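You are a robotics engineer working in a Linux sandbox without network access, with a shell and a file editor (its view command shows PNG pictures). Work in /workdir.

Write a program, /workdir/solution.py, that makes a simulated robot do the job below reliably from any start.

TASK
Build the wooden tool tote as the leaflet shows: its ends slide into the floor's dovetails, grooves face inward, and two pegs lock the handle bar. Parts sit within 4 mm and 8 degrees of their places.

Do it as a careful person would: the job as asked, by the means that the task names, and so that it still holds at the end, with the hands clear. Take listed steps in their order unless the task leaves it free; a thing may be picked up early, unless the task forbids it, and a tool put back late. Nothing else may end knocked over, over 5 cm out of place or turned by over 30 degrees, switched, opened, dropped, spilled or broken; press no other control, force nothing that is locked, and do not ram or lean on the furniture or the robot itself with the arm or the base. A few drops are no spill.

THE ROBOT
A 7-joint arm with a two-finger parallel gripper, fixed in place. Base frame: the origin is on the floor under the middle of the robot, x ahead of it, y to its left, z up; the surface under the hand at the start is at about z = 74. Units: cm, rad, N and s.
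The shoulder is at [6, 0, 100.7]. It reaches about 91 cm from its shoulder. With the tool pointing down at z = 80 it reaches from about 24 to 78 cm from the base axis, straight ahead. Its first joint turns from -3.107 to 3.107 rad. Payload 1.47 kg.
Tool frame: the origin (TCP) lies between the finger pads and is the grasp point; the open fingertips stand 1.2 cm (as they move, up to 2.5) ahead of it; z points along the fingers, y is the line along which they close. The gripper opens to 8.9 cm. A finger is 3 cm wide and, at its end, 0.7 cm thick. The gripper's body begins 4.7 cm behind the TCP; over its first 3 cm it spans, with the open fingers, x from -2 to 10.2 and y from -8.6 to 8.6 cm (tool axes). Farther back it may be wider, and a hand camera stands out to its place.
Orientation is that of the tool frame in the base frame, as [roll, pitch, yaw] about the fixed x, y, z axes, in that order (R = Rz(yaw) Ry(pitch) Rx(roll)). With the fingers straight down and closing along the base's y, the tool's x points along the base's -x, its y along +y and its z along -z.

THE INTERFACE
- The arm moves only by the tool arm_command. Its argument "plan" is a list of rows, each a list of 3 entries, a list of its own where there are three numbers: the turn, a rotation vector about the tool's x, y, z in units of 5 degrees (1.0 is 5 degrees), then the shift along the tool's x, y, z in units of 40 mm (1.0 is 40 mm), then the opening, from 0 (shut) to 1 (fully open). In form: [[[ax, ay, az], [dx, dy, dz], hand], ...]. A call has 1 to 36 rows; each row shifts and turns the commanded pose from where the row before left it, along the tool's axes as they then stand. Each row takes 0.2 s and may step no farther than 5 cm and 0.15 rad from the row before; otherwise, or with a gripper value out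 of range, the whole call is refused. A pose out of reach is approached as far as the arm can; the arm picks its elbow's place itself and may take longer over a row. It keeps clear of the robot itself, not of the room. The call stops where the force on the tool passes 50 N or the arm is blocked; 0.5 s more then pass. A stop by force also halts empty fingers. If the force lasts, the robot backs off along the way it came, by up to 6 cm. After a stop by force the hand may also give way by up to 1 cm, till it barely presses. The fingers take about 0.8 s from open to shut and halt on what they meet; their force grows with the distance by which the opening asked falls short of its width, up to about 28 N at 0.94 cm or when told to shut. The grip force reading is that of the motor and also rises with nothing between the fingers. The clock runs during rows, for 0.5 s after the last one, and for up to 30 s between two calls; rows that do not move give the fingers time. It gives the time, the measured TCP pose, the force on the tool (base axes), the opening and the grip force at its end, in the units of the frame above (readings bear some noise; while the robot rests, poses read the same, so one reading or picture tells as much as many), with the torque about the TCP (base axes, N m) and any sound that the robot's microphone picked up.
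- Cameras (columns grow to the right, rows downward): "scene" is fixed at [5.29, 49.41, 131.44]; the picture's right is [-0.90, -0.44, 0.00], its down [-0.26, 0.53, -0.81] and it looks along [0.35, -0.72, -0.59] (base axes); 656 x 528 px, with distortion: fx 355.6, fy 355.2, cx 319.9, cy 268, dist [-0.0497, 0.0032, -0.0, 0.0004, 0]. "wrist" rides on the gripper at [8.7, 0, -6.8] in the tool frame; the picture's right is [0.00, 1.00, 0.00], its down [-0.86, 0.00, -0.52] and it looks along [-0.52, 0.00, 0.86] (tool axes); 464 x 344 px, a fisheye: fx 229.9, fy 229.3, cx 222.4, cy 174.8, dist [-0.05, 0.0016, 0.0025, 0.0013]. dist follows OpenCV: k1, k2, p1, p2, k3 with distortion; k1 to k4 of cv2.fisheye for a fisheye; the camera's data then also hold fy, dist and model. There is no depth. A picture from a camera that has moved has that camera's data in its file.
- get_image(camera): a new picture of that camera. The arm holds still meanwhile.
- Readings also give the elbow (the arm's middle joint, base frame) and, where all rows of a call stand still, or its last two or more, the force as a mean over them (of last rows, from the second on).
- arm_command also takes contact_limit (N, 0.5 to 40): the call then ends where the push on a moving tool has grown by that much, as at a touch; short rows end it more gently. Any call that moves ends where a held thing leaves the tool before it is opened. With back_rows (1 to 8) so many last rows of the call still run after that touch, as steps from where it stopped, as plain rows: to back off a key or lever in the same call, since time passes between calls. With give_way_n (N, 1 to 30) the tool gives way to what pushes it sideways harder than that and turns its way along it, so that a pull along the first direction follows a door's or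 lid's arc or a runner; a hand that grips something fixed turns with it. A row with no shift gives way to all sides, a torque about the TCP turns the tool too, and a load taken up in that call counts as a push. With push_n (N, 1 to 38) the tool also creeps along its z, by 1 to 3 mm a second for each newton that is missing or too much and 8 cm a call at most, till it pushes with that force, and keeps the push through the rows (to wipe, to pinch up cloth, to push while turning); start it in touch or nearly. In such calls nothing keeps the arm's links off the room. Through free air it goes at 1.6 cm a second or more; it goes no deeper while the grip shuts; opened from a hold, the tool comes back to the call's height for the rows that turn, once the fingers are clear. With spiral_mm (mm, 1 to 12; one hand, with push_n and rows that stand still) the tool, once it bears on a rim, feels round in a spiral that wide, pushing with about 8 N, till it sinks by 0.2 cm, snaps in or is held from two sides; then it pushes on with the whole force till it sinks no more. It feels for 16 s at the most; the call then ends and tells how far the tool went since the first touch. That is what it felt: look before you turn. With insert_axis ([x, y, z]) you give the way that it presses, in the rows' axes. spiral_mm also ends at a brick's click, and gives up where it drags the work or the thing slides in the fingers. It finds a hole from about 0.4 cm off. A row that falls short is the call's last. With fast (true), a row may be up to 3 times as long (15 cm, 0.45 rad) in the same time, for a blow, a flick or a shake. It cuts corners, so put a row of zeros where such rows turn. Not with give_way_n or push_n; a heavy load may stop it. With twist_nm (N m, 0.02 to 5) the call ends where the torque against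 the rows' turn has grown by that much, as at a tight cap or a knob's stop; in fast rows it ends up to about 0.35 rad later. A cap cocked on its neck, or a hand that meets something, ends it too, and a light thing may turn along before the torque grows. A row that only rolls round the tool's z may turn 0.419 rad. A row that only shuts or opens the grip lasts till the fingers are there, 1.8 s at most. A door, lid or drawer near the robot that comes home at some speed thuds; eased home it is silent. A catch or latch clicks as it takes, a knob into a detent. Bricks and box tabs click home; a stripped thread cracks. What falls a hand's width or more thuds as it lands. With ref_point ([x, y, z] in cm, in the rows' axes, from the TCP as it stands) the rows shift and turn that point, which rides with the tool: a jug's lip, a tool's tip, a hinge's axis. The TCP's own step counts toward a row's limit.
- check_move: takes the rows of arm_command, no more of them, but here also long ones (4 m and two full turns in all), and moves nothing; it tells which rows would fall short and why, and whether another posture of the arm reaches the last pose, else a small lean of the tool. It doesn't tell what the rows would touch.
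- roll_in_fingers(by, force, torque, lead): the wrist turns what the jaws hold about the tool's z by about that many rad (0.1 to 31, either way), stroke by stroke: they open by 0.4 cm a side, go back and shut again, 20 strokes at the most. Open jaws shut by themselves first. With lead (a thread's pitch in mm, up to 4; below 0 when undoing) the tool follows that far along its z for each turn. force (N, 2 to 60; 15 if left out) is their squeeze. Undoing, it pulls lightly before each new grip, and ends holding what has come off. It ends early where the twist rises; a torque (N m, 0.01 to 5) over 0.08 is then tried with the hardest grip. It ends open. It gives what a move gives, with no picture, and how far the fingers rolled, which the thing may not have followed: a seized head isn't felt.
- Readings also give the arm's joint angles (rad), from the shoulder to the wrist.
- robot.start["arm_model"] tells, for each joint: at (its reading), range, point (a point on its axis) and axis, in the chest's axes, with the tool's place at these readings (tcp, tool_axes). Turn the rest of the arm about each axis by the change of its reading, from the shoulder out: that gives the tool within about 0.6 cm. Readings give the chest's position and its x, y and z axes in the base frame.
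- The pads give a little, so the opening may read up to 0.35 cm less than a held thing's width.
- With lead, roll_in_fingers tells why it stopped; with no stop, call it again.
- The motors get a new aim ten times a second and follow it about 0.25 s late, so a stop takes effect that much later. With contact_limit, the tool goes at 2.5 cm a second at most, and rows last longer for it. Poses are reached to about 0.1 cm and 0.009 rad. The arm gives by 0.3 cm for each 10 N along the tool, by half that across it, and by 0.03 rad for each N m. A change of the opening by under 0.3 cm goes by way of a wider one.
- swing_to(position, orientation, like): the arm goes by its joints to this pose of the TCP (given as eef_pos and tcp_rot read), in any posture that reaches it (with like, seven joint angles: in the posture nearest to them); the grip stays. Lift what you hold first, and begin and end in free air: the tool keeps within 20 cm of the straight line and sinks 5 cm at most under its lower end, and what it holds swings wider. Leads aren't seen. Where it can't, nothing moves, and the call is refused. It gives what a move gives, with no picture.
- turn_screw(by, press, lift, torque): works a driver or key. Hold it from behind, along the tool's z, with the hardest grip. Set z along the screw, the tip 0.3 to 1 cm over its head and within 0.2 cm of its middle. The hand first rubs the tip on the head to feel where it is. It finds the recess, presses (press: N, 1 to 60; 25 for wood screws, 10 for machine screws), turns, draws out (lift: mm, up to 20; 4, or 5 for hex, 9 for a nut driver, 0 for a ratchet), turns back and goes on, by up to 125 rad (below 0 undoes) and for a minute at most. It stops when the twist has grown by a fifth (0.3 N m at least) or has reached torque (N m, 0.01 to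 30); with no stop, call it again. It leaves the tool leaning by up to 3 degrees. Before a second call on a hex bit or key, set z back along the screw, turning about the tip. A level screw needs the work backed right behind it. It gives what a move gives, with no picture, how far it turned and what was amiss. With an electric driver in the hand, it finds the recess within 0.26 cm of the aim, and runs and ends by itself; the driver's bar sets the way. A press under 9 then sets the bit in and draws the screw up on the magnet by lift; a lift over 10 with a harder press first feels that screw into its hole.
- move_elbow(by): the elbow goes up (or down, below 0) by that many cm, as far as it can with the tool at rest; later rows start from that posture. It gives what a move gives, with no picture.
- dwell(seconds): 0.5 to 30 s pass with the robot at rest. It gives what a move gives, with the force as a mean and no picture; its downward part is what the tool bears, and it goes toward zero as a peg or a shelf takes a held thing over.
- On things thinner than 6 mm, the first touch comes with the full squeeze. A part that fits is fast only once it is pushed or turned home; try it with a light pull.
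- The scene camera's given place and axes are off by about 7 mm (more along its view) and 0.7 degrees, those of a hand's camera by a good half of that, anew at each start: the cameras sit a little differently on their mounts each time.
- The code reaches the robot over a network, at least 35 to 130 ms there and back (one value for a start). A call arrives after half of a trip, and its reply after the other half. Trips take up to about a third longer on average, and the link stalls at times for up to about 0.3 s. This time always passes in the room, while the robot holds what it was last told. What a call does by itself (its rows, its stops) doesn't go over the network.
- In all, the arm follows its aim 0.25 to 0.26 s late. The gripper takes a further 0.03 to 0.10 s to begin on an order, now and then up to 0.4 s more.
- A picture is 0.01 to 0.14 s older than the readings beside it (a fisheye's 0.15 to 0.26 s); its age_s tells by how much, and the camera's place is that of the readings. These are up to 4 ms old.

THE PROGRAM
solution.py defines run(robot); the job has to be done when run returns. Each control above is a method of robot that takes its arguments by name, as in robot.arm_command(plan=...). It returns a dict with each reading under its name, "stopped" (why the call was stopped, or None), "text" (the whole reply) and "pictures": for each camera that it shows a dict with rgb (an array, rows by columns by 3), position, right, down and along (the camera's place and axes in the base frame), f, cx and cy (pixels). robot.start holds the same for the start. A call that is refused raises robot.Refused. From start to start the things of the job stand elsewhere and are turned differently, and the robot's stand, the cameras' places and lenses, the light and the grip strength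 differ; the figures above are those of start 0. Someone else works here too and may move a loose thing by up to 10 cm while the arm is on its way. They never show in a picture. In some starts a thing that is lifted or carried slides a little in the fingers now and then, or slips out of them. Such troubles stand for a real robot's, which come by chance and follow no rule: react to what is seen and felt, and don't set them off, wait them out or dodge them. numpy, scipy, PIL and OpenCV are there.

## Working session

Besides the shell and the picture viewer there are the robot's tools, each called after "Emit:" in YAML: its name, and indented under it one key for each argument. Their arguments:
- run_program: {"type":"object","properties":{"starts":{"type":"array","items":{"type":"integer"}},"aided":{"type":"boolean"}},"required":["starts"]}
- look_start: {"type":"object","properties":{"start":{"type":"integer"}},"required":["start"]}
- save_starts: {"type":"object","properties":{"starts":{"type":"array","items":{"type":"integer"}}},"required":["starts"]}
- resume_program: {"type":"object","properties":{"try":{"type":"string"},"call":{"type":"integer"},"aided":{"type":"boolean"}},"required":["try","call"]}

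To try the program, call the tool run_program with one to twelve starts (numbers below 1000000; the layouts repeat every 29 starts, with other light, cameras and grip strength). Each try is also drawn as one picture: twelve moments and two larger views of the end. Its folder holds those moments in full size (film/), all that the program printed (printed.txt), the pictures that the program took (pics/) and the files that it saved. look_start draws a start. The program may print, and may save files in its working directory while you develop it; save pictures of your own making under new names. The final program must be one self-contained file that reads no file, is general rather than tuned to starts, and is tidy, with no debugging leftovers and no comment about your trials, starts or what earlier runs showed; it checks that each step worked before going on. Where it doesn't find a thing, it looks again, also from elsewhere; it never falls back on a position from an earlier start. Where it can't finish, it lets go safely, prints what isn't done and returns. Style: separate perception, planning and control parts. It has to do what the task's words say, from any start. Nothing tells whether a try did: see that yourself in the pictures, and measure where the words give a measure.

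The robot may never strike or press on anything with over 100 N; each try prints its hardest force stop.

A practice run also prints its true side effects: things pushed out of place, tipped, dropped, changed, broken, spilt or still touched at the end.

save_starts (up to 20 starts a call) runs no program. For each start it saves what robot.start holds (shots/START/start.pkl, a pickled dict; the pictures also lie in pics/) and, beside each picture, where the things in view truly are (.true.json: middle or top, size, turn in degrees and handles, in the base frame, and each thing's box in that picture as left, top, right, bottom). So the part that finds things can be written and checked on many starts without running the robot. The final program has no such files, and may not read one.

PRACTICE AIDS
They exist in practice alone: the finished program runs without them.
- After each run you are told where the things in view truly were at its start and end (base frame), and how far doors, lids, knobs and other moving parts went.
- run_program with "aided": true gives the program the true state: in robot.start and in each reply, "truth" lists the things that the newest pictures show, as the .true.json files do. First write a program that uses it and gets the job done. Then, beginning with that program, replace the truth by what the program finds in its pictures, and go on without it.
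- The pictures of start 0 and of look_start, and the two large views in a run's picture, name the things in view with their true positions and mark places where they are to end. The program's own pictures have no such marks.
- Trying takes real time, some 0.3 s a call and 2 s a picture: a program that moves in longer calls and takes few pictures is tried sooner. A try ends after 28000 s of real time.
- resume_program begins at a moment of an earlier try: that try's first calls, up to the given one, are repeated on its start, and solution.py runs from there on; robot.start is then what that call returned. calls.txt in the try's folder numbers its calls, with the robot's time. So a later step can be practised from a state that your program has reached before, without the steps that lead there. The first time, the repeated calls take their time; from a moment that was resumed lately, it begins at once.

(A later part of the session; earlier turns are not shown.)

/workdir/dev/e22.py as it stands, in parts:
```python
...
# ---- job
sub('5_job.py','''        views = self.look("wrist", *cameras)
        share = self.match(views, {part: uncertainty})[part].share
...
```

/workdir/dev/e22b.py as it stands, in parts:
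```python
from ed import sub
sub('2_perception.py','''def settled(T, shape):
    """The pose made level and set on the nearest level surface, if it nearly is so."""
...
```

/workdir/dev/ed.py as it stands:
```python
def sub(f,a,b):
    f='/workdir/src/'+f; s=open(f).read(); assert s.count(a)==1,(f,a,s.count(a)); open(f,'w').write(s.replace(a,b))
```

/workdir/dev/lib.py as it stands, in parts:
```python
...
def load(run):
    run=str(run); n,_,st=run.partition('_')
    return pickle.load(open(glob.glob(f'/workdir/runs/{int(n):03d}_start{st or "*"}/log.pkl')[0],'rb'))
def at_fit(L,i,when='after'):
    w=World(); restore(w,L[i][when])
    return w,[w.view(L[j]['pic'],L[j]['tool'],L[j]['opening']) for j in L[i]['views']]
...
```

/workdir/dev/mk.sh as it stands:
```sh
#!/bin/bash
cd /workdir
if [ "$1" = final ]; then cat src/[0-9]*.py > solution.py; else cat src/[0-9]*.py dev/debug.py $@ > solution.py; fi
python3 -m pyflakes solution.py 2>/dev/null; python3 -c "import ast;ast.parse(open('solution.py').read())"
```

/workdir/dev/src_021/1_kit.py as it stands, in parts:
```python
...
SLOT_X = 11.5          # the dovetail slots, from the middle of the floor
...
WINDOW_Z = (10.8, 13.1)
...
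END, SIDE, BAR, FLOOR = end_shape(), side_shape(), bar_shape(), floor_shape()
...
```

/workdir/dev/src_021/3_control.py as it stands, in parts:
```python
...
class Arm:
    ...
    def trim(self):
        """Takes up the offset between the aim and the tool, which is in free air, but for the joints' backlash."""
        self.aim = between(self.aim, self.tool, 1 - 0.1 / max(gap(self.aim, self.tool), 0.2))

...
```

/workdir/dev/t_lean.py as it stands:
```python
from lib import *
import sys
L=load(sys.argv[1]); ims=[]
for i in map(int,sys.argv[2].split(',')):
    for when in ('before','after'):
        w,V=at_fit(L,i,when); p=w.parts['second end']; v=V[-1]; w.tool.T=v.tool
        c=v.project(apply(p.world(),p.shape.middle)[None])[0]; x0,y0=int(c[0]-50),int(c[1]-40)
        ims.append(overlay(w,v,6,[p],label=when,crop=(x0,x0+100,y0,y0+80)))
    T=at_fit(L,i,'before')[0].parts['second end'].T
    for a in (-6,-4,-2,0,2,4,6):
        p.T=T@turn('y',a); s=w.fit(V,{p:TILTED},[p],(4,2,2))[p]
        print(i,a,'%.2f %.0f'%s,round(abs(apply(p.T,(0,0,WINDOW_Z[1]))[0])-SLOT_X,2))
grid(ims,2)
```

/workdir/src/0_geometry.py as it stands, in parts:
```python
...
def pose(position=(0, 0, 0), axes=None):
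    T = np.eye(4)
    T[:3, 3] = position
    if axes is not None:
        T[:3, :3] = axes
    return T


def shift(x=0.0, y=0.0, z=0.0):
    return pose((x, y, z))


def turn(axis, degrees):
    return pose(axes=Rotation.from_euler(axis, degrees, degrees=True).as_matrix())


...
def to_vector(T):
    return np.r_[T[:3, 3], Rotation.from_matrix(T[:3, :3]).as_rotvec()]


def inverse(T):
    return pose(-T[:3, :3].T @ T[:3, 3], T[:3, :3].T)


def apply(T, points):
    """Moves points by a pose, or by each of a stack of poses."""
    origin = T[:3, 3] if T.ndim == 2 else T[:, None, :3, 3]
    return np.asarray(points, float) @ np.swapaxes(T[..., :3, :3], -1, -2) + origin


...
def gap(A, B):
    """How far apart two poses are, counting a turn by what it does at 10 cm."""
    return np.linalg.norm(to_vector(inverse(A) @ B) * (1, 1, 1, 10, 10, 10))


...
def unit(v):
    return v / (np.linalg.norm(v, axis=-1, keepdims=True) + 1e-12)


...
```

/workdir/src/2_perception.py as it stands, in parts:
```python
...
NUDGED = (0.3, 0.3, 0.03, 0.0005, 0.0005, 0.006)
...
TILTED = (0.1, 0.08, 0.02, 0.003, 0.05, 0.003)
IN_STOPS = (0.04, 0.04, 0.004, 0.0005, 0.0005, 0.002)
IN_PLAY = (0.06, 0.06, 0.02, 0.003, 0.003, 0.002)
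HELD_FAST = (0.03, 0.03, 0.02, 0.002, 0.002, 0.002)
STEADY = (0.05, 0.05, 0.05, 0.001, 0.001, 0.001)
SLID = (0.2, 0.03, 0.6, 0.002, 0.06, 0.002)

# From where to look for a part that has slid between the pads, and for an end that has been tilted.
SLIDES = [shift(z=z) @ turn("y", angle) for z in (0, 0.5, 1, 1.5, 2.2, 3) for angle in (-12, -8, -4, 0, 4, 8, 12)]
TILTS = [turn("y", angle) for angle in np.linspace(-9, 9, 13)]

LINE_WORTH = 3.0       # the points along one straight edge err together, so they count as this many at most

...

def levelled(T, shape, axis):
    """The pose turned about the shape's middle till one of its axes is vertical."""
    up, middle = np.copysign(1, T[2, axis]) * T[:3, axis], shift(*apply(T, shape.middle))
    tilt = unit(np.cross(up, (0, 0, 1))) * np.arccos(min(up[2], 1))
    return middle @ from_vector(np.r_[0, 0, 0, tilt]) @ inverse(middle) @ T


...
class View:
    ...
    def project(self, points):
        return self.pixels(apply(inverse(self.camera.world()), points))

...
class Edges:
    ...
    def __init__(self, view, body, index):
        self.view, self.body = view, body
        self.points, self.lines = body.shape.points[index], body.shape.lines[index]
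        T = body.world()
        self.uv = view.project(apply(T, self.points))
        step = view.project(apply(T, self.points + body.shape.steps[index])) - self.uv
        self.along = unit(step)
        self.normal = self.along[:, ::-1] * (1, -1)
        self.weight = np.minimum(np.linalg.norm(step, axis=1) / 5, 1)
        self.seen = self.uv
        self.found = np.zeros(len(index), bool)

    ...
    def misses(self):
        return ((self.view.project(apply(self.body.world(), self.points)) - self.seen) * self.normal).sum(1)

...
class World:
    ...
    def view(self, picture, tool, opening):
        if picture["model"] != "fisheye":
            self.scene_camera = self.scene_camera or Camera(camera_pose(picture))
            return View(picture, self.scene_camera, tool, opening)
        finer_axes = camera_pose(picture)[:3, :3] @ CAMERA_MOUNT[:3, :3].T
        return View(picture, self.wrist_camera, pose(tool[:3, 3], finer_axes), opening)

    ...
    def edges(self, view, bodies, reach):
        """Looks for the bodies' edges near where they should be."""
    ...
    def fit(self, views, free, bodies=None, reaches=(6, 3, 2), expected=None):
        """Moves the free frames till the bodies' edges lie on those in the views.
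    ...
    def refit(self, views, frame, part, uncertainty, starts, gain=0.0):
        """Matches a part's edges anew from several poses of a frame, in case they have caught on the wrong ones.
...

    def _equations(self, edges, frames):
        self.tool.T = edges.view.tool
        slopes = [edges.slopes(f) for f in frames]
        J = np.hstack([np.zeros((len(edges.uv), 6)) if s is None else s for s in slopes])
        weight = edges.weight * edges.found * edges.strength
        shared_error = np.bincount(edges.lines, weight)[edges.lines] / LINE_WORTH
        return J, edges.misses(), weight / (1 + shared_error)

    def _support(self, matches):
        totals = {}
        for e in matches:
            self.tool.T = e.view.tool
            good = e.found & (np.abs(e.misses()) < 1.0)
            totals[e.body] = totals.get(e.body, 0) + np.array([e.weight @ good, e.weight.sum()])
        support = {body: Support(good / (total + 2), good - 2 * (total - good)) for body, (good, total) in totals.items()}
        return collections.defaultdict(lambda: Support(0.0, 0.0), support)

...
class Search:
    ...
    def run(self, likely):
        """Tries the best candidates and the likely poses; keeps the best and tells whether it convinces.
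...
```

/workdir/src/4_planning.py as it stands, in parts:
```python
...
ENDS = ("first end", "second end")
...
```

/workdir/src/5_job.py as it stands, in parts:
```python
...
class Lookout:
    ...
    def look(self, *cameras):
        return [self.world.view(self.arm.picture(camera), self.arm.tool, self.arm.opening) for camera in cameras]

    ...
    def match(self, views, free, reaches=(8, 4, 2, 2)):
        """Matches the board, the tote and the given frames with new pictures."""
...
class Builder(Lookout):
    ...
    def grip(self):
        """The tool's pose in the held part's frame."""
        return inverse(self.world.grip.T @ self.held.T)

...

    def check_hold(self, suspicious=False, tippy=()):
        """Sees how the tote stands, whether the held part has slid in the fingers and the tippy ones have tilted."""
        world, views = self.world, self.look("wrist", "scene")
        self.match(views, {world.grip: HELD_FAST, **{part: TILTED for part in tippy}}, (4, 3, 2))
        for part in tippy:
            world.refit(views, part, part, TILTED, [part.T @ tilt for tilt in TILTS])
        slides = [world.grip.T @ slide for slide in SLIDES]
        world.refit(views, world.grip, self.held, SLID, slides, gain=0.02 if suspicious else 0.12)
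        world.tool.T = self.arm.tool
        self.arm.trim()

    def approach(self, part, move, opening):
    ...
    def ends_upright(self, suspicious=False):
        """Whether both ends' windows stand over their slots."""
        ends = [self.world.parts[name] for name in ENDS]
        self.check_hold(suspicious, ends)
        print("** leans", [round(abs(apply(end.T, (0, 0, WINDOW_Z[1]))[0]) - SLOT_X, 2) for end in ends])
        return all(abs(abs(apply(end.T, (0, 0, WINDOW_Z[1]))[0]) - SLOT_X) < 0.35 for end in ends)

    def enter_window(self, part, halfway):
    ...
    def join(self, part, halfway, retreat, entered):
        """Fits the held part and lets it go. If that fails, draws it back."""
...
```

View /workdir/dev/sheet.png

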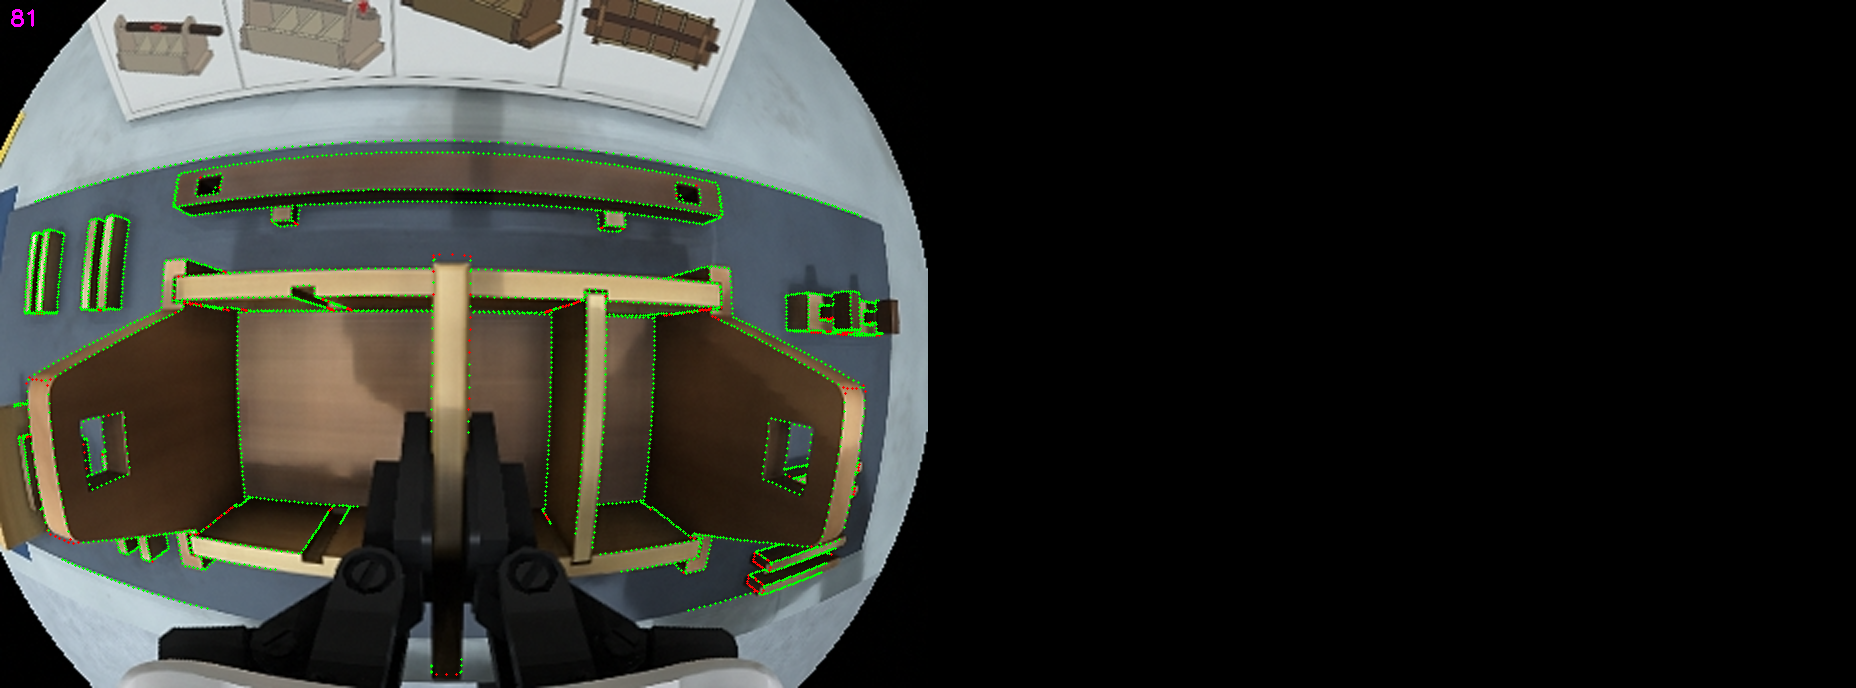

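```bash
cd /workdir/dev; cat > e23.py <<'E'
from ed import sub
sub('2_perception.py','''# From where to look for a part that has slid between the pads, and for an end that has been tilted.
SLIDES = [shift(z=z) @ turn("y", angle) for z in (0, 0.5, 1, 1.5, 2.2, 3) for angle in (-12, -8, -4, 0, 4, 8, 12)]
TILTS = [turn("y", angle) for angle in np.linspace(-9, 9, 13)]

''','')
sub('2_perception.py','''def levelled(T, shape, axis):''','''def slid(grip, tool):
    """Poses of the grip frame in which the held part has sunk and swivelled between the pads."""
    down = unit(-tool[2, :3] * (1, 0, 1))
    return [shift(*(far * down)) @ grip.T @ turn("y", angle)
            for far, angle in itertools.product((0, 0.3, 0.6, 1, 1.5, 2.2, 3), range(-12, 13, 4))]


def levelled(T, shape, axis):''')
sub('2_perception.py','''        self.seen = self.uv
''','''        distance = np.linalg.norm(apply(T, self.points) - view.camera.world()[:3, 3], axis=1)
        self.slack = np.maximum(MODEL_ERROR * view.focal[0] / distance, 1)
        self.seen = self.uv
''')
sub('2_perception.py','good = e.found & (np.abs(e.misses()) < 1.0)','good = e.found & (np.abs(e.misses()) < e.slack)')
sub('2_perception.py','''LINE_WORTH = 3.0 ''','''MODEL_ERROR = 0.07     # an edge that is seen within this distance, or within a pixel, counts as confirmed
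LINE_WORTH = 3.0 ''')
sub('5_job.py','''    def check_hold(self, suspicious=False, tippy=()):
        """Sees how the tote stands, whether the held part has slid in the fingers and the tippy ones have tilted."""
        world, views = self.world, self.look("wrist", "scene")
        self.match(views, {world.grip: HELD_FAST, **{part: TILTED for part in tippy}}, (4, 3, 2))
        for part in tippy:
            world.refit(views, part, part, TILTED, [part.T @ tilt for tilt in TILTS])
        slides = [world.grip.T @ slide for slide in SLIDES]
        world.refit(views, world.grip, self.held, SLID, slides, gain=0.02 if suspicious else 0.12)
        world.tool.T = self.arm.tool
        self.arm.trim()
''','''    def check_hold(self, suspicious=False):
        """Sees how the tote stands and whether the held part has slid in the fingers; returns the views."""
        world, views = self.world, self.look("wrist", "scene")
        self.match(views, {world.grip: HELD_FAST}, (4, 3, 2))
        world.refit(views, world.grip, self.held, SLID, slid(world.grip, self.arm.tool), 0.02 if suspicious else 0.1)
        self.arm.trim()
        return views
''')
sub('5_job.py','''        """Whether both ends' windows stand over their slots."""
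        ends = [self.world.parts[name] for name in ENDS]
        self.check_hold(suspicious, ends)
        print("** leans", [round(abs(apply(end.T, (0, 0, WINDOW_Z[1]))[0]) - SLOT_X, 2) for end in ends])
        return all(abs(abs(apply(end.T, (0, 0, WINDOW_Z[1]))[0]) - SLOT_X) < 0.35 for end in ends)
''','''        """Whether both ends' windows stand over their slots."""
        views = self.check_hold(suspicious)
        return all(self.world.lean_of(self.world.parts[name], views) < 0.35 for name in ENDS)
''')
sub('2_perception.py','''    def _equations(self, edges, frames):''','''    def lean_of(self, end, views):
        """How far the window of a seated end is off its slot; 0 where the views show too little of it."""
        seated = end.T
        support = self.refit(views, end, end, TILTED, [seated @ turn("y", angle) for angle in np.linspace(-9, 9, 13)])
        window, end.T = apply(end.T, (0, 0, WINDOW_Z[1])), seated
        return abs(abs(window[0]) - SLOT_X) if support.balance > 15 else 0.0

    def _equations(self, edges, frames):''')
E
python3 e23.py; grep -n "tool\.T" ../src/*.py; cat > t_holds.py <<'E'
import os; os.environ['OMP_NUM_THREADS']=os.environ['OPENBLAS_NUM_THREADS']='1'
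from lib import *
import sys, multiprocessing as mp
def one(run):
    L=pickle.load(open(run,'rb')); out=[]; n=0; shares=[]
    fits=[i for i,e in enumerate(L) if e['kind']=='fit']
    for i,nx in zip(fits,fits[1:]):
        e=L[i]
        if len(e['views'])!=2 or not any(f[1]=='grip' for f in e['before']['fr'].values()): continue
        w,V=at_fit(L,i,'before'); p=[p for p in w.parts.values() if p.parent is w.grip][0]; T0=w.grip.T; n+=1
        built=[q for q in w.parts.values() if q.parent is w.floor]
        for q in built:
            if q.shape is END: q.T=levelled(q.T,END,2); q.T[0,3]=np.sign(q.T[0,3])*SLOT_X
        s=w.fit(V,{w.kit:NUDGED,w.floor:IN_STOPS,**{q:IN_PLAY for q in built},w.grip:HELD_FAST,w.scene_camera:STEADY},reaches=(4,3,2),expected={w.floor:pose()})[p]
        T=w.grip.T; s2=w.refit(V,w.grip,p,SLID,slid(w.grip,V[0].tool),0.1); shares.append(s.share)
        f=lambda A:'%.2f %.2f %4.0f'%tuple(to_vector(inverse(T0)@A)[[0,2,4]]*(1,1,1000))
        old=L[nx]['before']['fr']['grip'][0]; tag='%s #%d %s'%(run.split('/')[-2],i,p.name)
        if w.grip.T is not T or gap(old,T)>.25: out.append('%s s%.2f/%.0f -> s%.2f/%.0f new %s | old %s'%(tag,*s,*s2,f(w.grip.T),f(old)))
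        if p.shape is BAR:
            new=[w.lean_of(w.parts[k],V) for k in ENDS]; was=[abs(abs(apply(L[nx]['before']['fr'][k][0],(0,0,13.1))[0])-11.5) for k in ENDS]
            if max(new+was)>.25: out.append('%s leans %s old %s'%(tag,np.round(new,2),np.round(was,2)))
    return out+['%s %d holds, least shares %s'%(run.split('/')[-2],n,np.sort(shares)[:4].round(2))]
if __name__=='__main__':
    with mp.Pool(2) as pool:
        for o in pool.imap(one,sorted(glob.glob('/workdir/runs/%s/log.pkl'%sys.argv[1]))): print('\n'.join(o),flush=True)
E
time python3 t_holds.py '02[012]_*' 2>&1 | tail -70
```

```text
../src/2_perception.py:234:        self.tool.T = view.tool
../src/2_perception.py:244:        self.tool.T = view.tool
../src/2_perception.py:314:        self.tool.T = edges.view.tool
../src/2_perception.py:324:            self.tool.T = e.view.tool
../src/2_perception.py:335:            self.tool.T = e.view.tool
../src/2_perception.py:358:            self.tool.T = view.tool
../src/5_job.py:49:        world.tool.T = self.arm.tool
../src/5_job.py:212:        world.tool.T, self.held = arm.tool, part
020_start10 #109 third divider s0.90/49 -> s0.90/49 new 0.02 0.01    0 | old 0.21 0.70  -67
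020_start10 #132 handle bar s0.84/78 -> s0.84/78 new -0.01 0.01   -0 | old -0.09 0.41   -6
020_start10 #174 first peg s0.70/7 -> s0.87/21 new -0.09 -0.02   14 | old -0.18 0.04   25
020_start10 #182 second peg s0.78/13 -> s0.93/26 new -0.10 0.07  -11 | old -0.16 0.13   -5
020_start10 23 holds, least shares [0.7  0.78 0.83 0.83]
020_start11 #59 second side s0.83/69 -> s0.97/126 new -0.11 0.29   39 | old -0.10 0.40   30
020_start11 19 holds, least shares [0.77 0.83 0.85 0.86]
020_start13 #133 second peg s0.81/15 -> s0.92/26 new -0.12 0.09  -10 | old -0.05 0.04  -19
020_start13 19 holds, least shares [0.81 0.86 0.86 0.88]
021_start10 #35 second end s0.86/64 -> s0.97/99 new -0.02 0.83    1 | old -0.02 0.84    1
021_start10 #99 third divider s0.61/-6 -> s0.89/46 new 0.02 0.77  -70 | old 0.12 0.77  -96
021_start10 #107 handle bar leans [0.   0.03] old [0.01 0.55]
021_start10 #110 handle bar leans [0.   0.03] old [0.01 0.55]
021_start10 #113 handle bar leans [0.   0.03] old [0.02 0.55]
021_start10 #116 handle bar leans [0.02 0.03] old [0.04 0.55]
021_start10 #119 handle bar leans [0.01 0.03] old [0.04 0.56]
021_start10 #122 handle bar leans [0.02 0.03] old [0.04 0.55]
021_start10 18 holds, least shares [0.61 0.86 0.92 0.92]
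021_start14 #81 second divider s0.79/21 -> s0.95/39 new -0.52 1.39  -78 | old -0.01 0.00    0
021_start14 20 holds, least shares [0.79 0.87 0.88 0.9 ]
021_start15 #132 first peg s0.69/6 -> s0.85/22 new 0.01 -0.03  -17 | old -0.02 -0.01   -0
021_start15 19 holds, least shares [0.69 0.82 0.84 0.88]
022_start17 #81 second divider s0.67/5 -> s0.95/42 new -0.10 0.34 -147 | old -0.10 0.35 -147
022_start17 #134 first peg s0.78/14 -> s0.92/26 new -0.05 0.05  -15 | old -0.05 0.05  -15
022_start17 20 holds, least shares [0.67 0.78 0.89 0.9 ]
022_start18 #134 handle bar leans [0. 0.] old [1.06 0.  ]
022_start18 #137 handle bar leans [0.   0.04] old [1.09 0.04]
022_start18 #140 handle bar leans [0.   0.02] old [1.09 0.03]
022_start18 #143 handle bar leans [0.   0.03] old [0.69 0.03]
022_start18 #185 first peg s0.83/25 -> s0.94/51 new 0.08 0.01   63 | old 0.08 0.01   64
022_start18 27 holds, least shares [0.81 0.81 0.83 0.85]
022_start21 #111 handle bar leans [0.4  0.09] old [0.01 0.1 ]
022_start21 19 holds, least shares [0.84 0.85 0.86 0.9 ]
022_start22 #59 second side s0.71/19 -> s0.97/129 new 0.03 0.61    9 | old 0.03 0.60    6
022_start22 #73 first divider s0.84/47 -> s0.97/79 new -0.31 0.29    2 | old -0.06 0.24  -64
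022_start22 #133 second peg s0.66/3 -> s0.92/24 new -0.06 0.06  -15 | old 0.03 -0.00  -23
022_start22 19 holds, least shares [0.66 0.71 0.77 0.82]
real	5m35.088s
user	10m19.111s
sys	0m0.468s
```

```bash
cd /workdir/dev; cat > t_miss.py <<'E'
from lib import *
import sys
for a in sys.argv[1:]:
    r,i=a.split('#'); L=load(r); i=int(i)
    w,V=at_fit(L,i); p=[p for p in w.parts.values() if p.parent is w.grip][0]
    print(a,p.name,'opening %.2f'%L[L[i]['views'][0]]['opening'],'spread %.2f'%w.wrist_camera.spread)
    for v in V:
        e=w.edges(v,[p],4)[0]; m=e.misses(); c=v.project(apply(p.world(),p.shape.middle)[None])[0]; out=np.sign(((e.uv-c)*e.normal).sum(1))
        print('   ',' '.join('L%d w%.0f %+.1f(%.1f)'%(l,e.weight[k].sum(),np.median((m*out)[k]),np.median(e.slack[k])) for l in np.unique(e.lines) for k in [e.lines==l] if e.weight[k].sum()>.7))
E
python3 t_miss.py 21_14#81 22_17#81 21_14#73 21_14#89 22_21#81 22_22#73 21_10#99 20_13#81 2>&1 | cut -c1-200; sed -i 's/second end/first end/g' t_lean.py; python3 t_lean.py 22_21 111
```

```text
21_14#81 second divider opening 0.81 spread 0.23
    L1 w3 -1.3(1.1) L6 w3 +0.1(1.1) L7 w2 -0.1(1.3) L8 w19 +1.6(1.7) L9 w1 +0.4(1.3) L10 w16 +0.5(1.7) L11 w3 +0.3(1.8)
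    L0 w2 +0.8(1.0)
22_17#81 second divider opening 0.79 spread 0.17
    L5 w1 -0.0(1.2) L6 w3 -3.8(1.2) L8 w18 +2.0(1.6) L10 w17 +0.5(1.6) L11 w3 +4.1(1.6)
    L0 w5 +1.1(1.0) L1 w1 -2.0(1.0) L7 w1 +0.2(1.0) L8 w4 +0.4(1.0) L9 w1 +0.3(1.0) L10 w4 -0.1(1.0) L11 w1 +1.3(1.0)
21_14#73 first divider opening 0.81 spread 0.23
    L6 w2 +0.4(1.3) L8 w26 +0.4(1.5) L9 w2 -0.6(1.4) L10 w26 +0.2(1.5) L11 w3 -0.2(1.4)
    L0 w6 +3.2(1.0) L1 w1 -0.0(1.0) L7 w1 +1.2(1.0) L8 w4 +0.1(1.0) L9 w1 -0.4(1.0) L10 w4 -0.2(1.0) L11 w1 +0.2(1.0)
21_14#89 third divider opening 0.79 spread 0.23
    L6 w3 -1.2(1.3) L8 w27 +1.2(1.5) L9 w2 +0.2(1.3) L10 w27 +0.1(1.5) L11 w3 +0.2(1.4)
    L1 w1 -0.9(1.0) L3 w5 +1.9(1.0) L8 w5 +0.5(1.0) L10 w5 -0.3(1.0) L11 w1 +0.5(1.0)
22_21#81 second divider opening 0.76 spread 0.49
    L0 w14 -0.2(1.1) L1 w3 -4.2(1.1) L6 w2 -0.4(1.1) L7 w3 -0.3(1.4) L8 w19 +0.7(1.6) L9 w3 -0.1(1.4) L10 w15 +0.2(1.7) L11 w3 +0.3(1.8)
    L0 w9 +0.3(1.0) L5 w2 -0.4(1.0) L8 w4 +0.1(1.0) L9 w3 +0.1(1.0) L10 w4 +0.1(1.0) L11 w1 +0.1(1.0)
22_22#73 first divider opening 0.80 spread 1.28
    L6 w3 +1.9(1.3) L7 w2 -0.3(1.3) L8 w27 +0.4(1.5) L10 w27 +1.0(1.5) L11 w3 +4.9(1.4)
    L0 w7 -0.2(1.0) L1 w1 -0.9(1.0) L7 w1 +1.6(1.0) L8 w6 +0.2(1.0) L9 w1 -1.8(1.0) L10 w7 +0.5(1.0) L11 w1 +0.4(1.0)
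21_10#99 third divider opening 0.80 spread 0.45
    L6 w3 +1.8(1.3) L8 w25 +1.4(1.5) L9 w3 +0.4(1.2) L10 w25 +0.5(1.5) L11 w3 +2.1(1.4)
    L0 w3 +0.9(1.0) L8 w3 +0.5(1.0) L10 w3 +0.3(1.0) L11 w1 -2.1(1.0)
20_13#81 second divider opening 0.82 spread 0.80
    L0 w1 -0.5(1.1) L1 w3 +0.5(1.1) L3 w1 -1.1(1.1) L6 w2 -0.2(1.0) L7 w8 -1.1(1.4) L8 w15 +0.6(1.7) L9 w8 -0.1(1.4) L10 w14 +0.8(1.7) L11 w3 -0.7(1.9)
    L0 w8 +0.3(1.0) L1 w1 +0.5(1.0) L7 w3 +0.2(1.0) L8 w4 +0.1(1.0) L9 w3 -0.1(1.0) L10 w4 +0.0(1.0) L11 w1 +0.1(1.0)
111 -6 0.79 10 -1.31
111 -4 0.88 18 -0.41
111 -2 0.85 15 0.3
111 0 0.84 12 -0.03
111 2 0.86 12 0.15
111 4 0.83 11 0.56
111 6 0.84 12 1.08
```

```bash
cd /workdir/dev; cat > t_holds2.py <<'E'
import os; os.environ['OMP_NUM_THREADS']=os.environ['OPENBLAS_NUM_THREADS']='1'
import lib
from lib import *
import sys, multiprocessing as mp
def one(a):
    r,i=a.split('#'); L=load(r); i=int(i); out=''
    for me in (.07,.09,.11):
        lib.MODEL_ERROR=me
        w,V=at_fit(L,i,'before'); p=[p for p in w.parts.values() if p.parent is w.grip][0]; T0=w.grip.T
        built=[q for q in w.parts.values() if q.parent is w.floor]
        s=w.fit(V,{w.kit:NUDGED,w.floor:IN_STOPS,**{q:IN_PLAY for q in built},w.grip:HELD_FAST,w.scene_camera:STEADY},reaches=(4,3,2),expected={w.floor:pose()})[p]
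        s2=w.refit(V,w.grip,p,SLID,slid(w.grip,V[0].tool),0)
        out+=' | %.2f/%3.0f>%.2f/%3.0f %5.2f %5.2f %4.0f'%(*s,*s2,*to_vector(inverse(T0)@w.grip.T)[[0,2,4]]*(1,1,1000))
    return '%-10s %-9s'%(a,p.name[:9])+out
if __name__=='__main__':
    with mp.Pool(2) as pool:
        for o in pool.imap(one,sys.argv[1:]): print(o,flush=True)
E
python3 t_holds2.py 21_14#81 22_17#81 21_14#89 22_21#81 20_13#81 21_10#35 21_10#99 22_22#73 22_22#59 20_10#109 20_10#132 20_11#59 20_10#174 21_15#132
```

```text
21_14#81   second di | 0.77/ 20>0.95/ 39 -0.52  1.39  -78 | 0.93/ 42>0.92/ 42 -0.01  0.00    0 | 0.96/ 46>0.95/ 46 -0.01  0.00    0
22_17#81   second di | 0.67/  5>0.95/ 42 -0.10  0.35 -147 | 0.71/ 11>0.92/ 41 -0.12  0.02  -71 | 0.84/ 29>0.95/ 48 -0.13 -0.18   -6
21_14#89   third div | 0.88/ 47>0.95/ 63 -0.22 -0.05   58 | 0.97/ 65>0.97/ 68 -0.02 -0.00   -0 | 0.97/ 65>0.97/ 68 -0.02 -0.00   -0
22_21#81   second di | 0.89/ 43>0.90/ 46 -0.01 -0.00   -0 | 0.94/ 50>0.94/ 54 -0.01 -0.00   -0 | 0.95/ 53>0.95/ 57 -0.01 -0.00   -0
20_13#81   second di | 0.91/ 57>0.91/ 61 -0.02 -0.00   -0 | 0.94/ 63>0.94/ 67 -0.02 -0.00   -0 | 0.94/ 63>0.94/ 67 -0.02 -0.00   -0
21_10#35   second en | 0.86/ 64>0.97/ 99 -0.02  0.83    1 | 0.86/ 65>0.97/ 99 -0.02  0.83    1 | 0.90/ 77>0.96/ 99  0.02  0.27    3
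21_10#99   third div | 0.61/ -6>0.89/ 45  0.02  0.77  -70 | 0.81/ 33>0.96/ 62  0.08  0.16  -61 | 0.97/ 62>0.93/ 58 -0.00  0.00   -0
22_22#73   first div | 0.84/ 47>0.97/ 78 -0.31  0.29    3 | 0.91/ 65>0.98/ 81  0.01 -0.16  -70 | 0.92/ 68>0.98/ 81  0.01 -0.16  -70
22_22#59   second si | 0.72/ 26>0.97/128  0.03  0.61    9 | 0.74/ 33>0.97/128  0.03  0.61    9 | 0.75/ 35>0.97/128  0.03  0.61    9
20_10#109  third div | 0.90/ 49>0.96/ 57 -0.50  1.70  119 | 0.97/ 64>0.97/ 64  0.02  0.01    0 | 0.97/ 64>0.97/ 64  0.02  0.01    0
20_10#132  handle ba | 0.85/ 81>0.93/120 -0.10  0.44   -4 | 0.93/116>0.94/126 -0.10  0.44   -4 | 0.95/122>0.97/138 -0.10  0.44   -4
20_11#59   second si | 0.82/ 66>0.97/127 -0.11  0.29   37 | 0.83/ 66>0.97/127 -0.11  0.29   37 | 0.83/ 66>0.97/127 -0.11  0.29   37
20_10#174  first peg | 0.70/  7>0.87/ 21 -0.09 -0.02   14 | 0.71/  8>0.87/ 21 -0.08 -0.03   13 | 0.84/ 18>0.84/ 19 -0.01 -0.00   -0
21_15#132  first peg | 0.69/  6>0.85/ 22  0.01 -0.03  -17 | 0.82/ 18>0.86/ 24 -0.02 -0.01   -0 | 0.82/ 18>0.86/ 24 -0.02 -0.01   -0
```

```bash
cd /workdir/dev; python3 - <<'E'
from ed import sub
sub('2_perception.py','MODEL_ERROR = 0.07','MODEL_ERROR = 0.09')
sub('2_perception.py','''        support = self.refit(views, end, end, TILTED, [seated @ turn("y", angle) for angle in np.linspace(-9, 9, 13)])
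''','''        tilted = [seated @ turn("y", angle) for angle in np.linspace(-9, 9, 13)]
        support = self.refit(views, end, end, TILTED, tilted, gain=0.1)
''')
sub('5_job.py','0.02 if suspicious else 0.1)','0 if suspicious else 0.06)')
E
sed -i 's/slid(w.grip,V\[0\].tool),0.1)/slid(w.grip,V[0].tool),0.06)/' t_holds.py; timeout 575 python3 t_holds.py '0[12][01289]_*' 2>&1 | grep -v "leans \[0.0* *0.0" | cut -c1-130 | sed 's/_start/_/' | grep -v holds, | tail -50
```

```text
012_1 #25 first end s0.97/120 -> s0.96/123 new 0.02 0.01   -0 | old 0.11 0.16  -30
012_2 #25 first end s0.93/113 -> s0.94/122 new -0.02 0.00   -0 | old 0.11 0.15  -50
012_4 #36 second end s0.94/102 -> s0.95/103 new 0.02 0.00    1 | old 0.17 0.12  -42
018_12 #26 handle bar leans [ 8.49 15.27] old [ 8.49 15.27]
018_12 #27 handle bar leans [ 8.49 15.27] old [ 8.49 15.27]
018_16 #61 second side s0.71/23 -> s0.97/131 new -0.09 0.45   48 | old 0.00 0.00    0
018_16 #62 second side s0.71/23 -> s0.97/131 new -0.09 0.45   48 | old -0.09 0.45   49
018_2 #152 second peg s0.83/19 -> s0.93/29 new -0.12 0.03   -8 | old 0.00 0.00    0
018_2 #153 second peg s0.83/19 -> s0.93/29 new -0.12 0.03   -8 | old -0.02 -0.01   -0
018_4 #92 third divider s0.85/32 -> s0.90/43 new -0.01 0.00   -0 | old -0.03 0.25  -35
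018_4 #148 second peg s0.73/8 -> s0.93/27 new 0.24 -0.26  -26 | old 0.00 0.00    0
018_4 #149 second peg s0.68/5 -> s0.93/27 new 0.24 -0.26  -26 | old -0.01 -0.00   -0
018_4 #204 second peg s0.85/13 -> s0.91/21 new 0.30 -0.29  -14 | old 0.00 0.00    0
018_4 #205 second peg s0.86/14 -> s0.91/21 new 0.30 -0.28  -14 | old 0.00 0.00   -0
019_16 #48 first side s0.71/23 -> s0.90/115 new -0.02 0.67   24 | old 0.00 0.00    0
019_16 #49 first side s0.71/23 -> s0.90/115 new -0.02 0.67   24 | old -0.02 0.68   24
019_16 #83 second divider s0.89/54 -> s0.97/76 new 0.04 0.21   -5 | old 0.00 0.00    0
019_16 #84 second divider s0.89/53 -> s0.96/76 new 0.04 0.21   -5 | old 0.04 0.21   -6
019_19 #126 handle bar leans [1.12 0.04] old [1.1  0.05]
019_19 #127 handle bar leans [1.15 0.05] old [1.1  0.05]
019_19 #153 first peg s0.81/16 -> s0.90/26 new -0.05 0.04  -13 | old 0.00 0.00    0
019_20 #26 handle bar leans [ 8.48 15.23] old [ 8.48 15.23]
019_20 #27 handle bar s0.51/-60 -> s0.60/-26 new -0.48 0.10   37 | old 0.02 0.01   -0
019_20 #27 handle bar leans [ 8.48 15.23] old [ 8.48 15.23]
019_20 #171 handle bar s0.89/78 -> s0.95/103 new -0.05 0.10    5 | old 0.00 0.00    0
019_20 #172 handle bar s0.88/75 -> s0.95/103 new -0.05 0.11    6 | old -0.02 0.00   -0
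019_4 #47 first side s0.82/50 -> s0.99/176 new -0.14 0.57   56 | old 0.00 0.00    0
019_4 #48 first side s0.82/52 -> s0.99/175 new -0.14 0.57   56 | old -0.14 0.57   55
```

```bash
cd /workdir/dev; pgrep -fa t_holds | head -3; grep -n "MODEL_ERROR =" ../src/2_perception.py; timeout 570 python3 t_holds.py '02[012]_*' 2>&1 | grep -v "leans \[0.0* *0.0" | cut -c1-130 | sed 's/_start/_/' | grep -v holds, | tail -40
```

```text
16:MODEL_ERROR = 0.09     # an edge that is seen within this distance, or within a pixel, counts as confirmed
020_10 #109 third divider s0.97/64 -> s0.97/64 new 0.02 0.01    0 | old 0.21 0.70  -67
020_10 #132 handle bar s0.93/116 -> s0.90/102 new -0.01 0.01   -0 | old -0.09 0.41   -6
020_10 #138 handle bar s0.87/85 -> s0.92/107 new 0.11 0.21   23 | old -0.00 -0.00    0
020_10 #152 handle bar s0.88/68 -> s0.94/93 new -0.03 0.12   23 | old 0.00 0.00   -0
020_10 #167 first peg s0.83/18 -> s0.94/31 new -0.36 0.29   19 | old -0.01 -0.00    0
020_10 #174 first peg s0.71/8 -> s0.87/21 new -0.08 -0.03   13 | old -0.18 0.04   25
020_11 #59 second side s0.83/69 -> s0.97/126 new -0.11 0.29   39 | old -0.10 0.40   30
021_10 #35 second end s0.86/65 -> s0.97/99 new -0.02 0.83    1 | old -0.02 0.84    1
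021_10 #99 third divider s0.81/33 -> s0.96/62 new 0.08 0.16  -61 | old 0.12 0.77  -96
021_10 #116 handle bar leans [0.02 0.03] old [0.04 0.55]
021_10 #119 handle bar leans [0.01 0.03] old [0.04 0.56]
021_10 #122 handle bar leans [0.02 0.03] old [0.04 0.55]
022_17 #81 second divider s0.71/11 -> s0.92/41 new -0.12 0.02  -71 | old -0.10 0.35 -147
022_18 #96 third divider s0.85/47 -> s0.93/73 new -0.04 0.13  -11 | old -0.04 0.13  -10
022_18 #134 handle bar leans [0. 0.] old [1.06 0.  ]
022_18 #185 first peg s0.83/25 -> s0.94/51 new 0.08 0.01   63 | old 0.08 0.01   64
022_22 #59 second side s0.73/28 -> s0.97/129 new 0.03 0.61    9 | old 0.03 0.60    6
022_22 #73 first divider s0.90/62 -> s0.98/81 new 0.01 -0.16  -70 | old -0.06 0.24  -64
022_22 #117 handle bar s0.82/53 -> s0.89/75 new -0.03 0.09   12 | old -0.01 0.00    0
```

```bash
cd /workdir; dev/mk.sh; cd dev; python3 t_mock.py | tail -3; rm -rf src_023; cp -r ../src src_023
```

```text
Trouble with the first peg: it is not in its hole.
Giving up: the first peg is not in its place.
867.5000000000502 436
```

Emit:
run_program:
  starts: [23,24,25,26,27,28]

```text
start 23: the program ran to its end; ended at 774 s after 275 calls; force stops 0; side effects: none; picture: runs/023_start23/film.png
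truly, at the start (base frame, cm): tote end middle [19.4, 47.7, 82.4], turned -45.0 degrees; tote side middle [48.8, 10.6, 78.8], turned -45.0 degrees; oak peg middle [60.5, 25.1, 78.1], turned -45.0 degrees; tote end middle [14.6, 52.5, 82.4], turned 135.0 degrees; tote side middle [53.2, 15.0, 78.8], turned 135.0 degrees; oak peg middle [64.7, 20.9, 78.1], turned -45.0 degrees; tote divider middle [9.9, 57.3, 78.0], turned -45.0 degrees; tote divider middle [28.6, 60.5, 78.0], turned -45.0 degrees; tote divider middle [23.3, 65.8, 78.0], turned -45.0 degrees; oak handle bar middle [46.9, 46.9, 77.4], turned -45.0 degrees
truly, at the end (base frame, cm): tote end middle [46.7, 30.4, 83.4], turned -45.0 degrees; tote side middle [34.6, 34.6, 79.1], turned -45.0 degrees; oak peg middle [47.7, 29.5, 88.2], turned -46.0 degrees; tote end middle [30.4, 46.7, 83.4], turned 135.0 degrees; tote side middle [42.6, 42.6, 79.1], turned 135.0 degrees; oak peg middle [29.5, 47.7, 88.2], turned -45.0 degrees; tote divider middle [34.7, 42.5, 79.8], turned -45.0 degrees; tote divider middle [42.5, 34.7, 79.8], turned -45.0 degrees; tote divider middle [38.6, 38.6, 79.8], turned -45.0 degrees; oak handle bar middle [38.6, 38.6, 87.9], turned -45.0 degrees; tote floor middle [38.6, 38.5, 76.1], turned -45.0 degrees; tote board middle [38.5, 38.5, 75.8], turned -45.0 degrees; tote leaflet middle [63.0, 56.1, 87.3], turned -51.0 degrees
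Trouble with the third divider: it slipped in the fingers.
** search#91 third divider True mid [-16.069  -4.224   2.835] up [-0. -0. -1.] head -179 s0.97 b146  9s
Trouble with the second peg: it slipped in the fingers.
** search#142 second peg True mid [26.873  9.744  2.485] up [-0. -0.  1.] head -179 s0.88 b27  12s
The tote is built.

start 24: the program ran to its end; ended at 710 s after 258 calls; force stops 0; side effects: none; picture: runs/023_start24/film.png
truly, at the start (base frame, cm): tote end middle [23.0, 44.2, 82.4], turned -45.0 degrees; tote side middle [52.3, 7.1, 78.8], turned -45.0 degrees; oak peg middle [64.0, 21.6, 78.1], turned -45.0 degrees; tote end middle [18.2, 49.0, 82.4], turned 135.0 degrees; tote side middle [56.7, 11.5, 78.8], turned 135.0 degrees; oak peg middle [68.2, 17.3, 78.1], turned -45.0 degrees; tote divider middle [13.4, 53.7, 78.0], turned -45.0 degrees; tote divider middle [32.2, 56.9, 78.0], turned -45.0 degrees; tote divider middle [26.9, 62.2, 78.0], turned -45.0 degrees; oak handle bar middle [50.4, 43.3, 77.4], turned -45.0 degrees; tote floor middle [42.1, 35.0, 76.1], turned -45.0 degrees; tote board middle [42.1, 35.0, 75.8], turned -45.0 degrees
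truly, at the end (base frame, cm): tote end middle [50.2, 26.8, 83.4], turned -45.0 degrees; tote side middle [38.0, 31.0, 79.1], turned -45.0 degrees; oak peg middle [51.0, 25.9, 88.2], turned -45.0 degrees; tote end middle [33.9, 43.2, 83.4], turned 135.0 degrees; tote side middle [46.1, 39.1, 79.1], turned 135.0 degrees; oak peg middle [32.9, 44.1, 88.2], turned -43.0 degrees; tote divider middle [38.2, 39.0, 79.8], turned -45.0 degrees; tote divider middle [46.0, 31.2, 79.8], turned -45.0 degrees; tote divider middle [42.1, 35.1, 79.8], turned -45.0 degrees; oak handle bar middle [41.9, 35.1, 87.9], turned -45.0 degrees; tote floor middle [42.1, 35.0, 76.1], turned -45.0 degrees; tote board middle [42.1, 35.0, 75.8], turned -45.0 degrees; tote leaflet middle [64.6, 49.9, 87.3], turned -45.0 degrees
The tote is built.

start 25: the program ran to its end; ended at 770 s after 284 calls; force stops 0; side effects: none; picture: runs/023_start25/film.png
truly, at the start (base frame, cm): tote end middle [23.0, 44.2, 82.4], turned -45.0 degrees; tote side middle [52.3, 7.1, 78.8], turned -45.0 degrees; oak peg middle [64.0, 21.6, 78.1], turned -45.0 degrees; tote end middle [18.2, 49.0, 82.4], turned 135.0 degrees; tote side middle [56.7, 11.5, 78.8], turned 135.0 degrees; oak peg middle [68.2, 17.3, 78.1], turned -45.0 degrees; tote divider middle [13.4, 53.7, 78.0], turned -45.0 degrees; tote divider middle [32.2, 56.9, 78.0], turned -45.0 degrees; tote divider middle [26.9, 62.2, 78.0], turned -45.0 degrees; oak handle bar middle [50.4, 43.3, 77.4], turned -45.0 degrees; tote floor middle [42.1, 35.0, 76.1], turned -45.0 degrees; tote board middle [42.1, 35.0, 75.8], turned -45.0 degrees; tote leaflet middle [64.3, 55.7, 87.3], turned -51.0 degrees
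truly, at the end (base frame, cm): tote end middle [50.3, 27.0, 83.4], turned -45.0 degrees; tote side middle [38.1, 31.1, 79.1], turned -45.0 degrees; oak peg middle [51.2, 26.0, 88.2], turned -45.0 degrees; tote end middle [34.1, 43.3, 83.4], turned 135.0 degrees; tote side middle [46.2, 39.2, 79.1], turned 135.0 degrees; oak peg middle [33.0, 44.2, 88.2], turned -46.0 degrees; tote divider middle [38.3, 39.0, 79.8], turned -45.0 degrees; tote divider middle [46.0, 31.2, 79.8], turned -45.0 degrees; tote divider middle [42.2, 35.1, 79.8], turned -45.0 degrees; oak handle bar middle [42.1, 35.1, 87.9], turned -45.0 degrees; tote floor middle [42.1, 35.0, 76.1], turned -45.0 degrees; tote board middle [42.1, 35.0, 75.8], turned -45.0 degrees; tote leaflet middle [64.3, 55.7, 87.3], turned -51.0 degrees
The tote is built.

start 26: the program ran to its end; ended at 1212 s after 442 calls; force stops 0; side effects: none; picture: runs/023_start26/film.png
truly, at the start (base frame, cm): tote end middle [37.5, 20.0, 82.4], turned -90.0 degrees; tote side middle [32.0, -27.0, 78.8], turned -90.0 degrees; oak peg middle [50.5, -25.0, 78.1], turned -90.0 degrees; tote end middle [37.5, 26.8, 82.4], turned 90.0 degrees; tote side middle [38.2, -27.0, 78.8], turned 90.0 degrees; oak peg middle [50.5, -31.0, 78.1], turned -90.0 degrees; tote divider middle [37.5, 33.5, 78.0], turned -90.0 degrees; tote divider middle [53.0, 22.5, 78.0], turned -90.0 degrees; tote divider middle [53.0, 30.0, 78.0], turned -90.0 degrees; oak handle bar middle [56.3, 0.0, 77.4], turned -90.0 degrees; tote floor middle [44.5, 0.0, 76.1], turned -90.0 degrees; tote board middle [44.5, 0.0, 75.8], turned -90.0 degrees; tote leaflet middle [71.9, 6.2, 87.3], turned -88.0 degrees
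truly, at the end (base frame, cm): tote end middle [44.4, -11.5, 83.4], turned -90.0 degrees; tote side middle [38.8, 0.1, 79.1], turned -91.0 degrees; oak peg middle [44.3, -12.7, 88.2], turned -90.0 degrees; tote end middle [44.6, 11.5, 83.4], turned 90.0 degrees; tote side middle [50.2, 0.0, 79.1], turned 89.0 degrees; oak peg middle [44.6, 13.0, 88.2], turned -90.0 degrees; tote divider middle [44.4, 5.5, 79.8], turned -90.0 degrees; tote divider middle [44.3, -5.5, 79.8], turned -90.0 degrees; tote divider middle [44.4, 0.0, 79.8], turned -90.0 degrees; oak handle bar middle [44.4, 0.2, 87.9], turned -91.0 degrees; tote floor middle [44.5, 0.0, 76.1], turned -90.0 degrees; tote board middle [44.5, 0.0, 75.8], turned -90.0 degrees; tote leaflet middle [71.9, 6.2, 87.3], turned -88.0 degrees
Trouble with the third divider: it does not go in.
** search#94 third divider True mid [-22.513   7.745   2.835] up [ 0. -0. -1.] head 180 s0.97 b134  9s
Trouble with the third divider: it does not go in.
** search#104 third divider True mid [-22.492  10.455   2.835] up [ 0.  0. -1.] head -180 s0.98 b135  10s
Trouble with the third divider: it does not go in.
** search#114 third divider True mid [-22.459  10.146   2.835] up [0. 0. 1.] head -180 s0.94 b119  10s
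Trouble with the third divider: it does not go in.
** search#124 third divider True mid [-22.549   7.462   2.835] up [-0.  0.  1.] head -0 s0.97 b135  10s
The tote is built.

start 27: the program ran to its end; ended at 1026 s after 356 calls; force stops 0; side effects: none; picture: runs/023_start27/film.png
truly, at the start (base frame, cm): tote end middle [19.4, 47.7, 82.4], turned -45.0 degrees; tote side middle [48.8, 10.6, 78.8], turned -45.0 degrees; oak peg middle [60.5, 25.1, 78.1], turned -45.0 degrees; tote end middle [14.6, 52.5, 82.4], turned 135.0 degrees; tote side middle [53.2, 15.0, 78.8], turned 135.0 degrees; oak peg middle [64.7, 20.9, 78.1], turned -45.0 degrees; tote divider middle [9.9, 57.3, 78.0], turned -45.0 degrees; tote divider middle [28.6, 60.5, 78.0], turned -45.0 degrees; tote divider middle [23.3, 65.8, 78.0], turned -45.0 degrees; oak handle bar middle [46.9, 46.9, 77.4], turned -45.0 degrees; tote floor middle [38.5, 38.5, 76.1], turned -45.0 degrees; tote board middle [38.5, 38.5, 75.8], turned -45.0 degrees
truly, at the end (base frame, cm): tote end middle [46.7, 30.6, 83.4], turned -44.0 degrees; tote side middle [34.5, 34.6, 79.1], turned -45.0 degrees; oak peg middle [47.8, 29.6, 88.2], turned -43.0 degrees; tote end middle [30.3, 46.7, 83.4], turned 135.0 degrees; tote side middle [42.5, 42.7, 79.1], turned 135.0 degrees; oak peg middle [29.4, 47.5, 88.2], turned -45.0 degrees; tote divider middle [34.6, 42.6, 79.8], turned -45.0 degrees; tote divider middle [42.5, 34.9, 79.8], turned -45.0 degrees; tote divider middle [38.5, 38.7, 79.8], turned -45.0 degrees; oak handle bar middle [38.5, 38.6, 87.9], turned -44.0 degrees; tote floor middle [38.5, 38.6, 76.1], turned -45.0 degrees; tote board middle [38.5, 38.6, 75.8],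 turned -45.0 degrees; tote leaflet middle [66.0, 51.4, 87.3], turned -46.0 degrees
Trouble with the third divider: it does not go in.
** search#94 third divider True mid [-22.492   8.544   2.835] up [ 0.  0. -1.] head 180 s0.96 b127  9s
Trouble with the handle bar: the arm was stopped (stopped in row 3: the force on the tool changed by as much as was asked; the com
** search#123 handle bar True mid [-0.212 11.86   2.2  ] up [-0.  0.  1.] head -0 s0.96 b237  12s
Trouble with the second peg: it slipped in the fingers.
** search#166 second peg True mid [7.661 9.484 2.485] up [0. 0. 1.] head 1 s0.78 b16  13s
The tote is built.

start 28: the program ran to its end; ended at 903 s after 315 calls; force stops 0; side effects: none; picture: runs/023_start28/film.png
truly, at the start (base frame, cm): tote end middle [19.4, 47.7, 82.4], turned -45.0 degrees; tote side middle [48.8, 10.6, 78.8], turned -45.0 degrees; oak peg middle [60.5, 25.1, 78.1], turned -45.0 degrees; tote end middle [14.6, 52.5, 82.4], turned 135.0 degrees; tote side middle [53.2, 15.0, 78.8], turned 135.0 degrees; oak peg middle [64.7, 20.9, 78.1], turned -45.0 degrees; tote divider middle [9.9, 57.3, 78.0], turned -45.0 degrees; tote divider middle [28.6, 60.5, 78.0], turned -45.0 degrees; tote divider middle [23.3, 65.8, 78.0], turned -45.0 degrees; oak handle bar middle [46.9, 46.9, 77.4], turned -45.0 degrees; tote floor middle [38.5, 38.5, 76.1], turned -45.0 degrees; tote board middle [38.5, 38.5, 75.8], turned -45.0 degrees
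truly, at the end (base frame, cm): tote end middle [46.8, 30.4, 83.4], turned -45.0 degrees; tote side middle [34.6, 34.6, 79.1], turned -45.0 degrees; oak peg middle [47.8, 29.6, 88.2], turned -45.0 degrees; tote end middle [30.5, 46.8, 83.4], turned 135.0 degrees; tote side middle [42.7, 42.6, 79.1], turned 135.0 degrees; oak peg middle [29.5, 47.6, 88.2], turned -45.0 degrees; tote divider middle [34.8, 42.4, 79.8], turned -45.0 degrees; tote divider middle [42.6, 34.7, 79.8], turned -45.0 degrees; tote divider middle [38.6, 38.6, 79.8], turned -45.0 degrees; oak handle bar middle [38.6, 38.6, 87.9], turned -45.0 degrees; tote floor middle [38.6, 38.5, 76.1], turned -45.0 degrees; tote board middle [38.5, 38.5, 75.8], turned -45.0 degrees; tote leaflet middle [65.7, 51.8, 87.3], turned -42.0 degrees
Trouble with the third divider: it does not go in.
** search#94 third divider True mid [-22.47    7.282   2.835] up [ 0. -0. -1.] head -180 s0.97 b136  8s
Trouble with the third divider: it does not go in.
** search#104 third divider True mid [-22.536   7.163   2.835] up [ 0. -0. -1.] head 180 s0.97 b136  9s
The tote is built.
```

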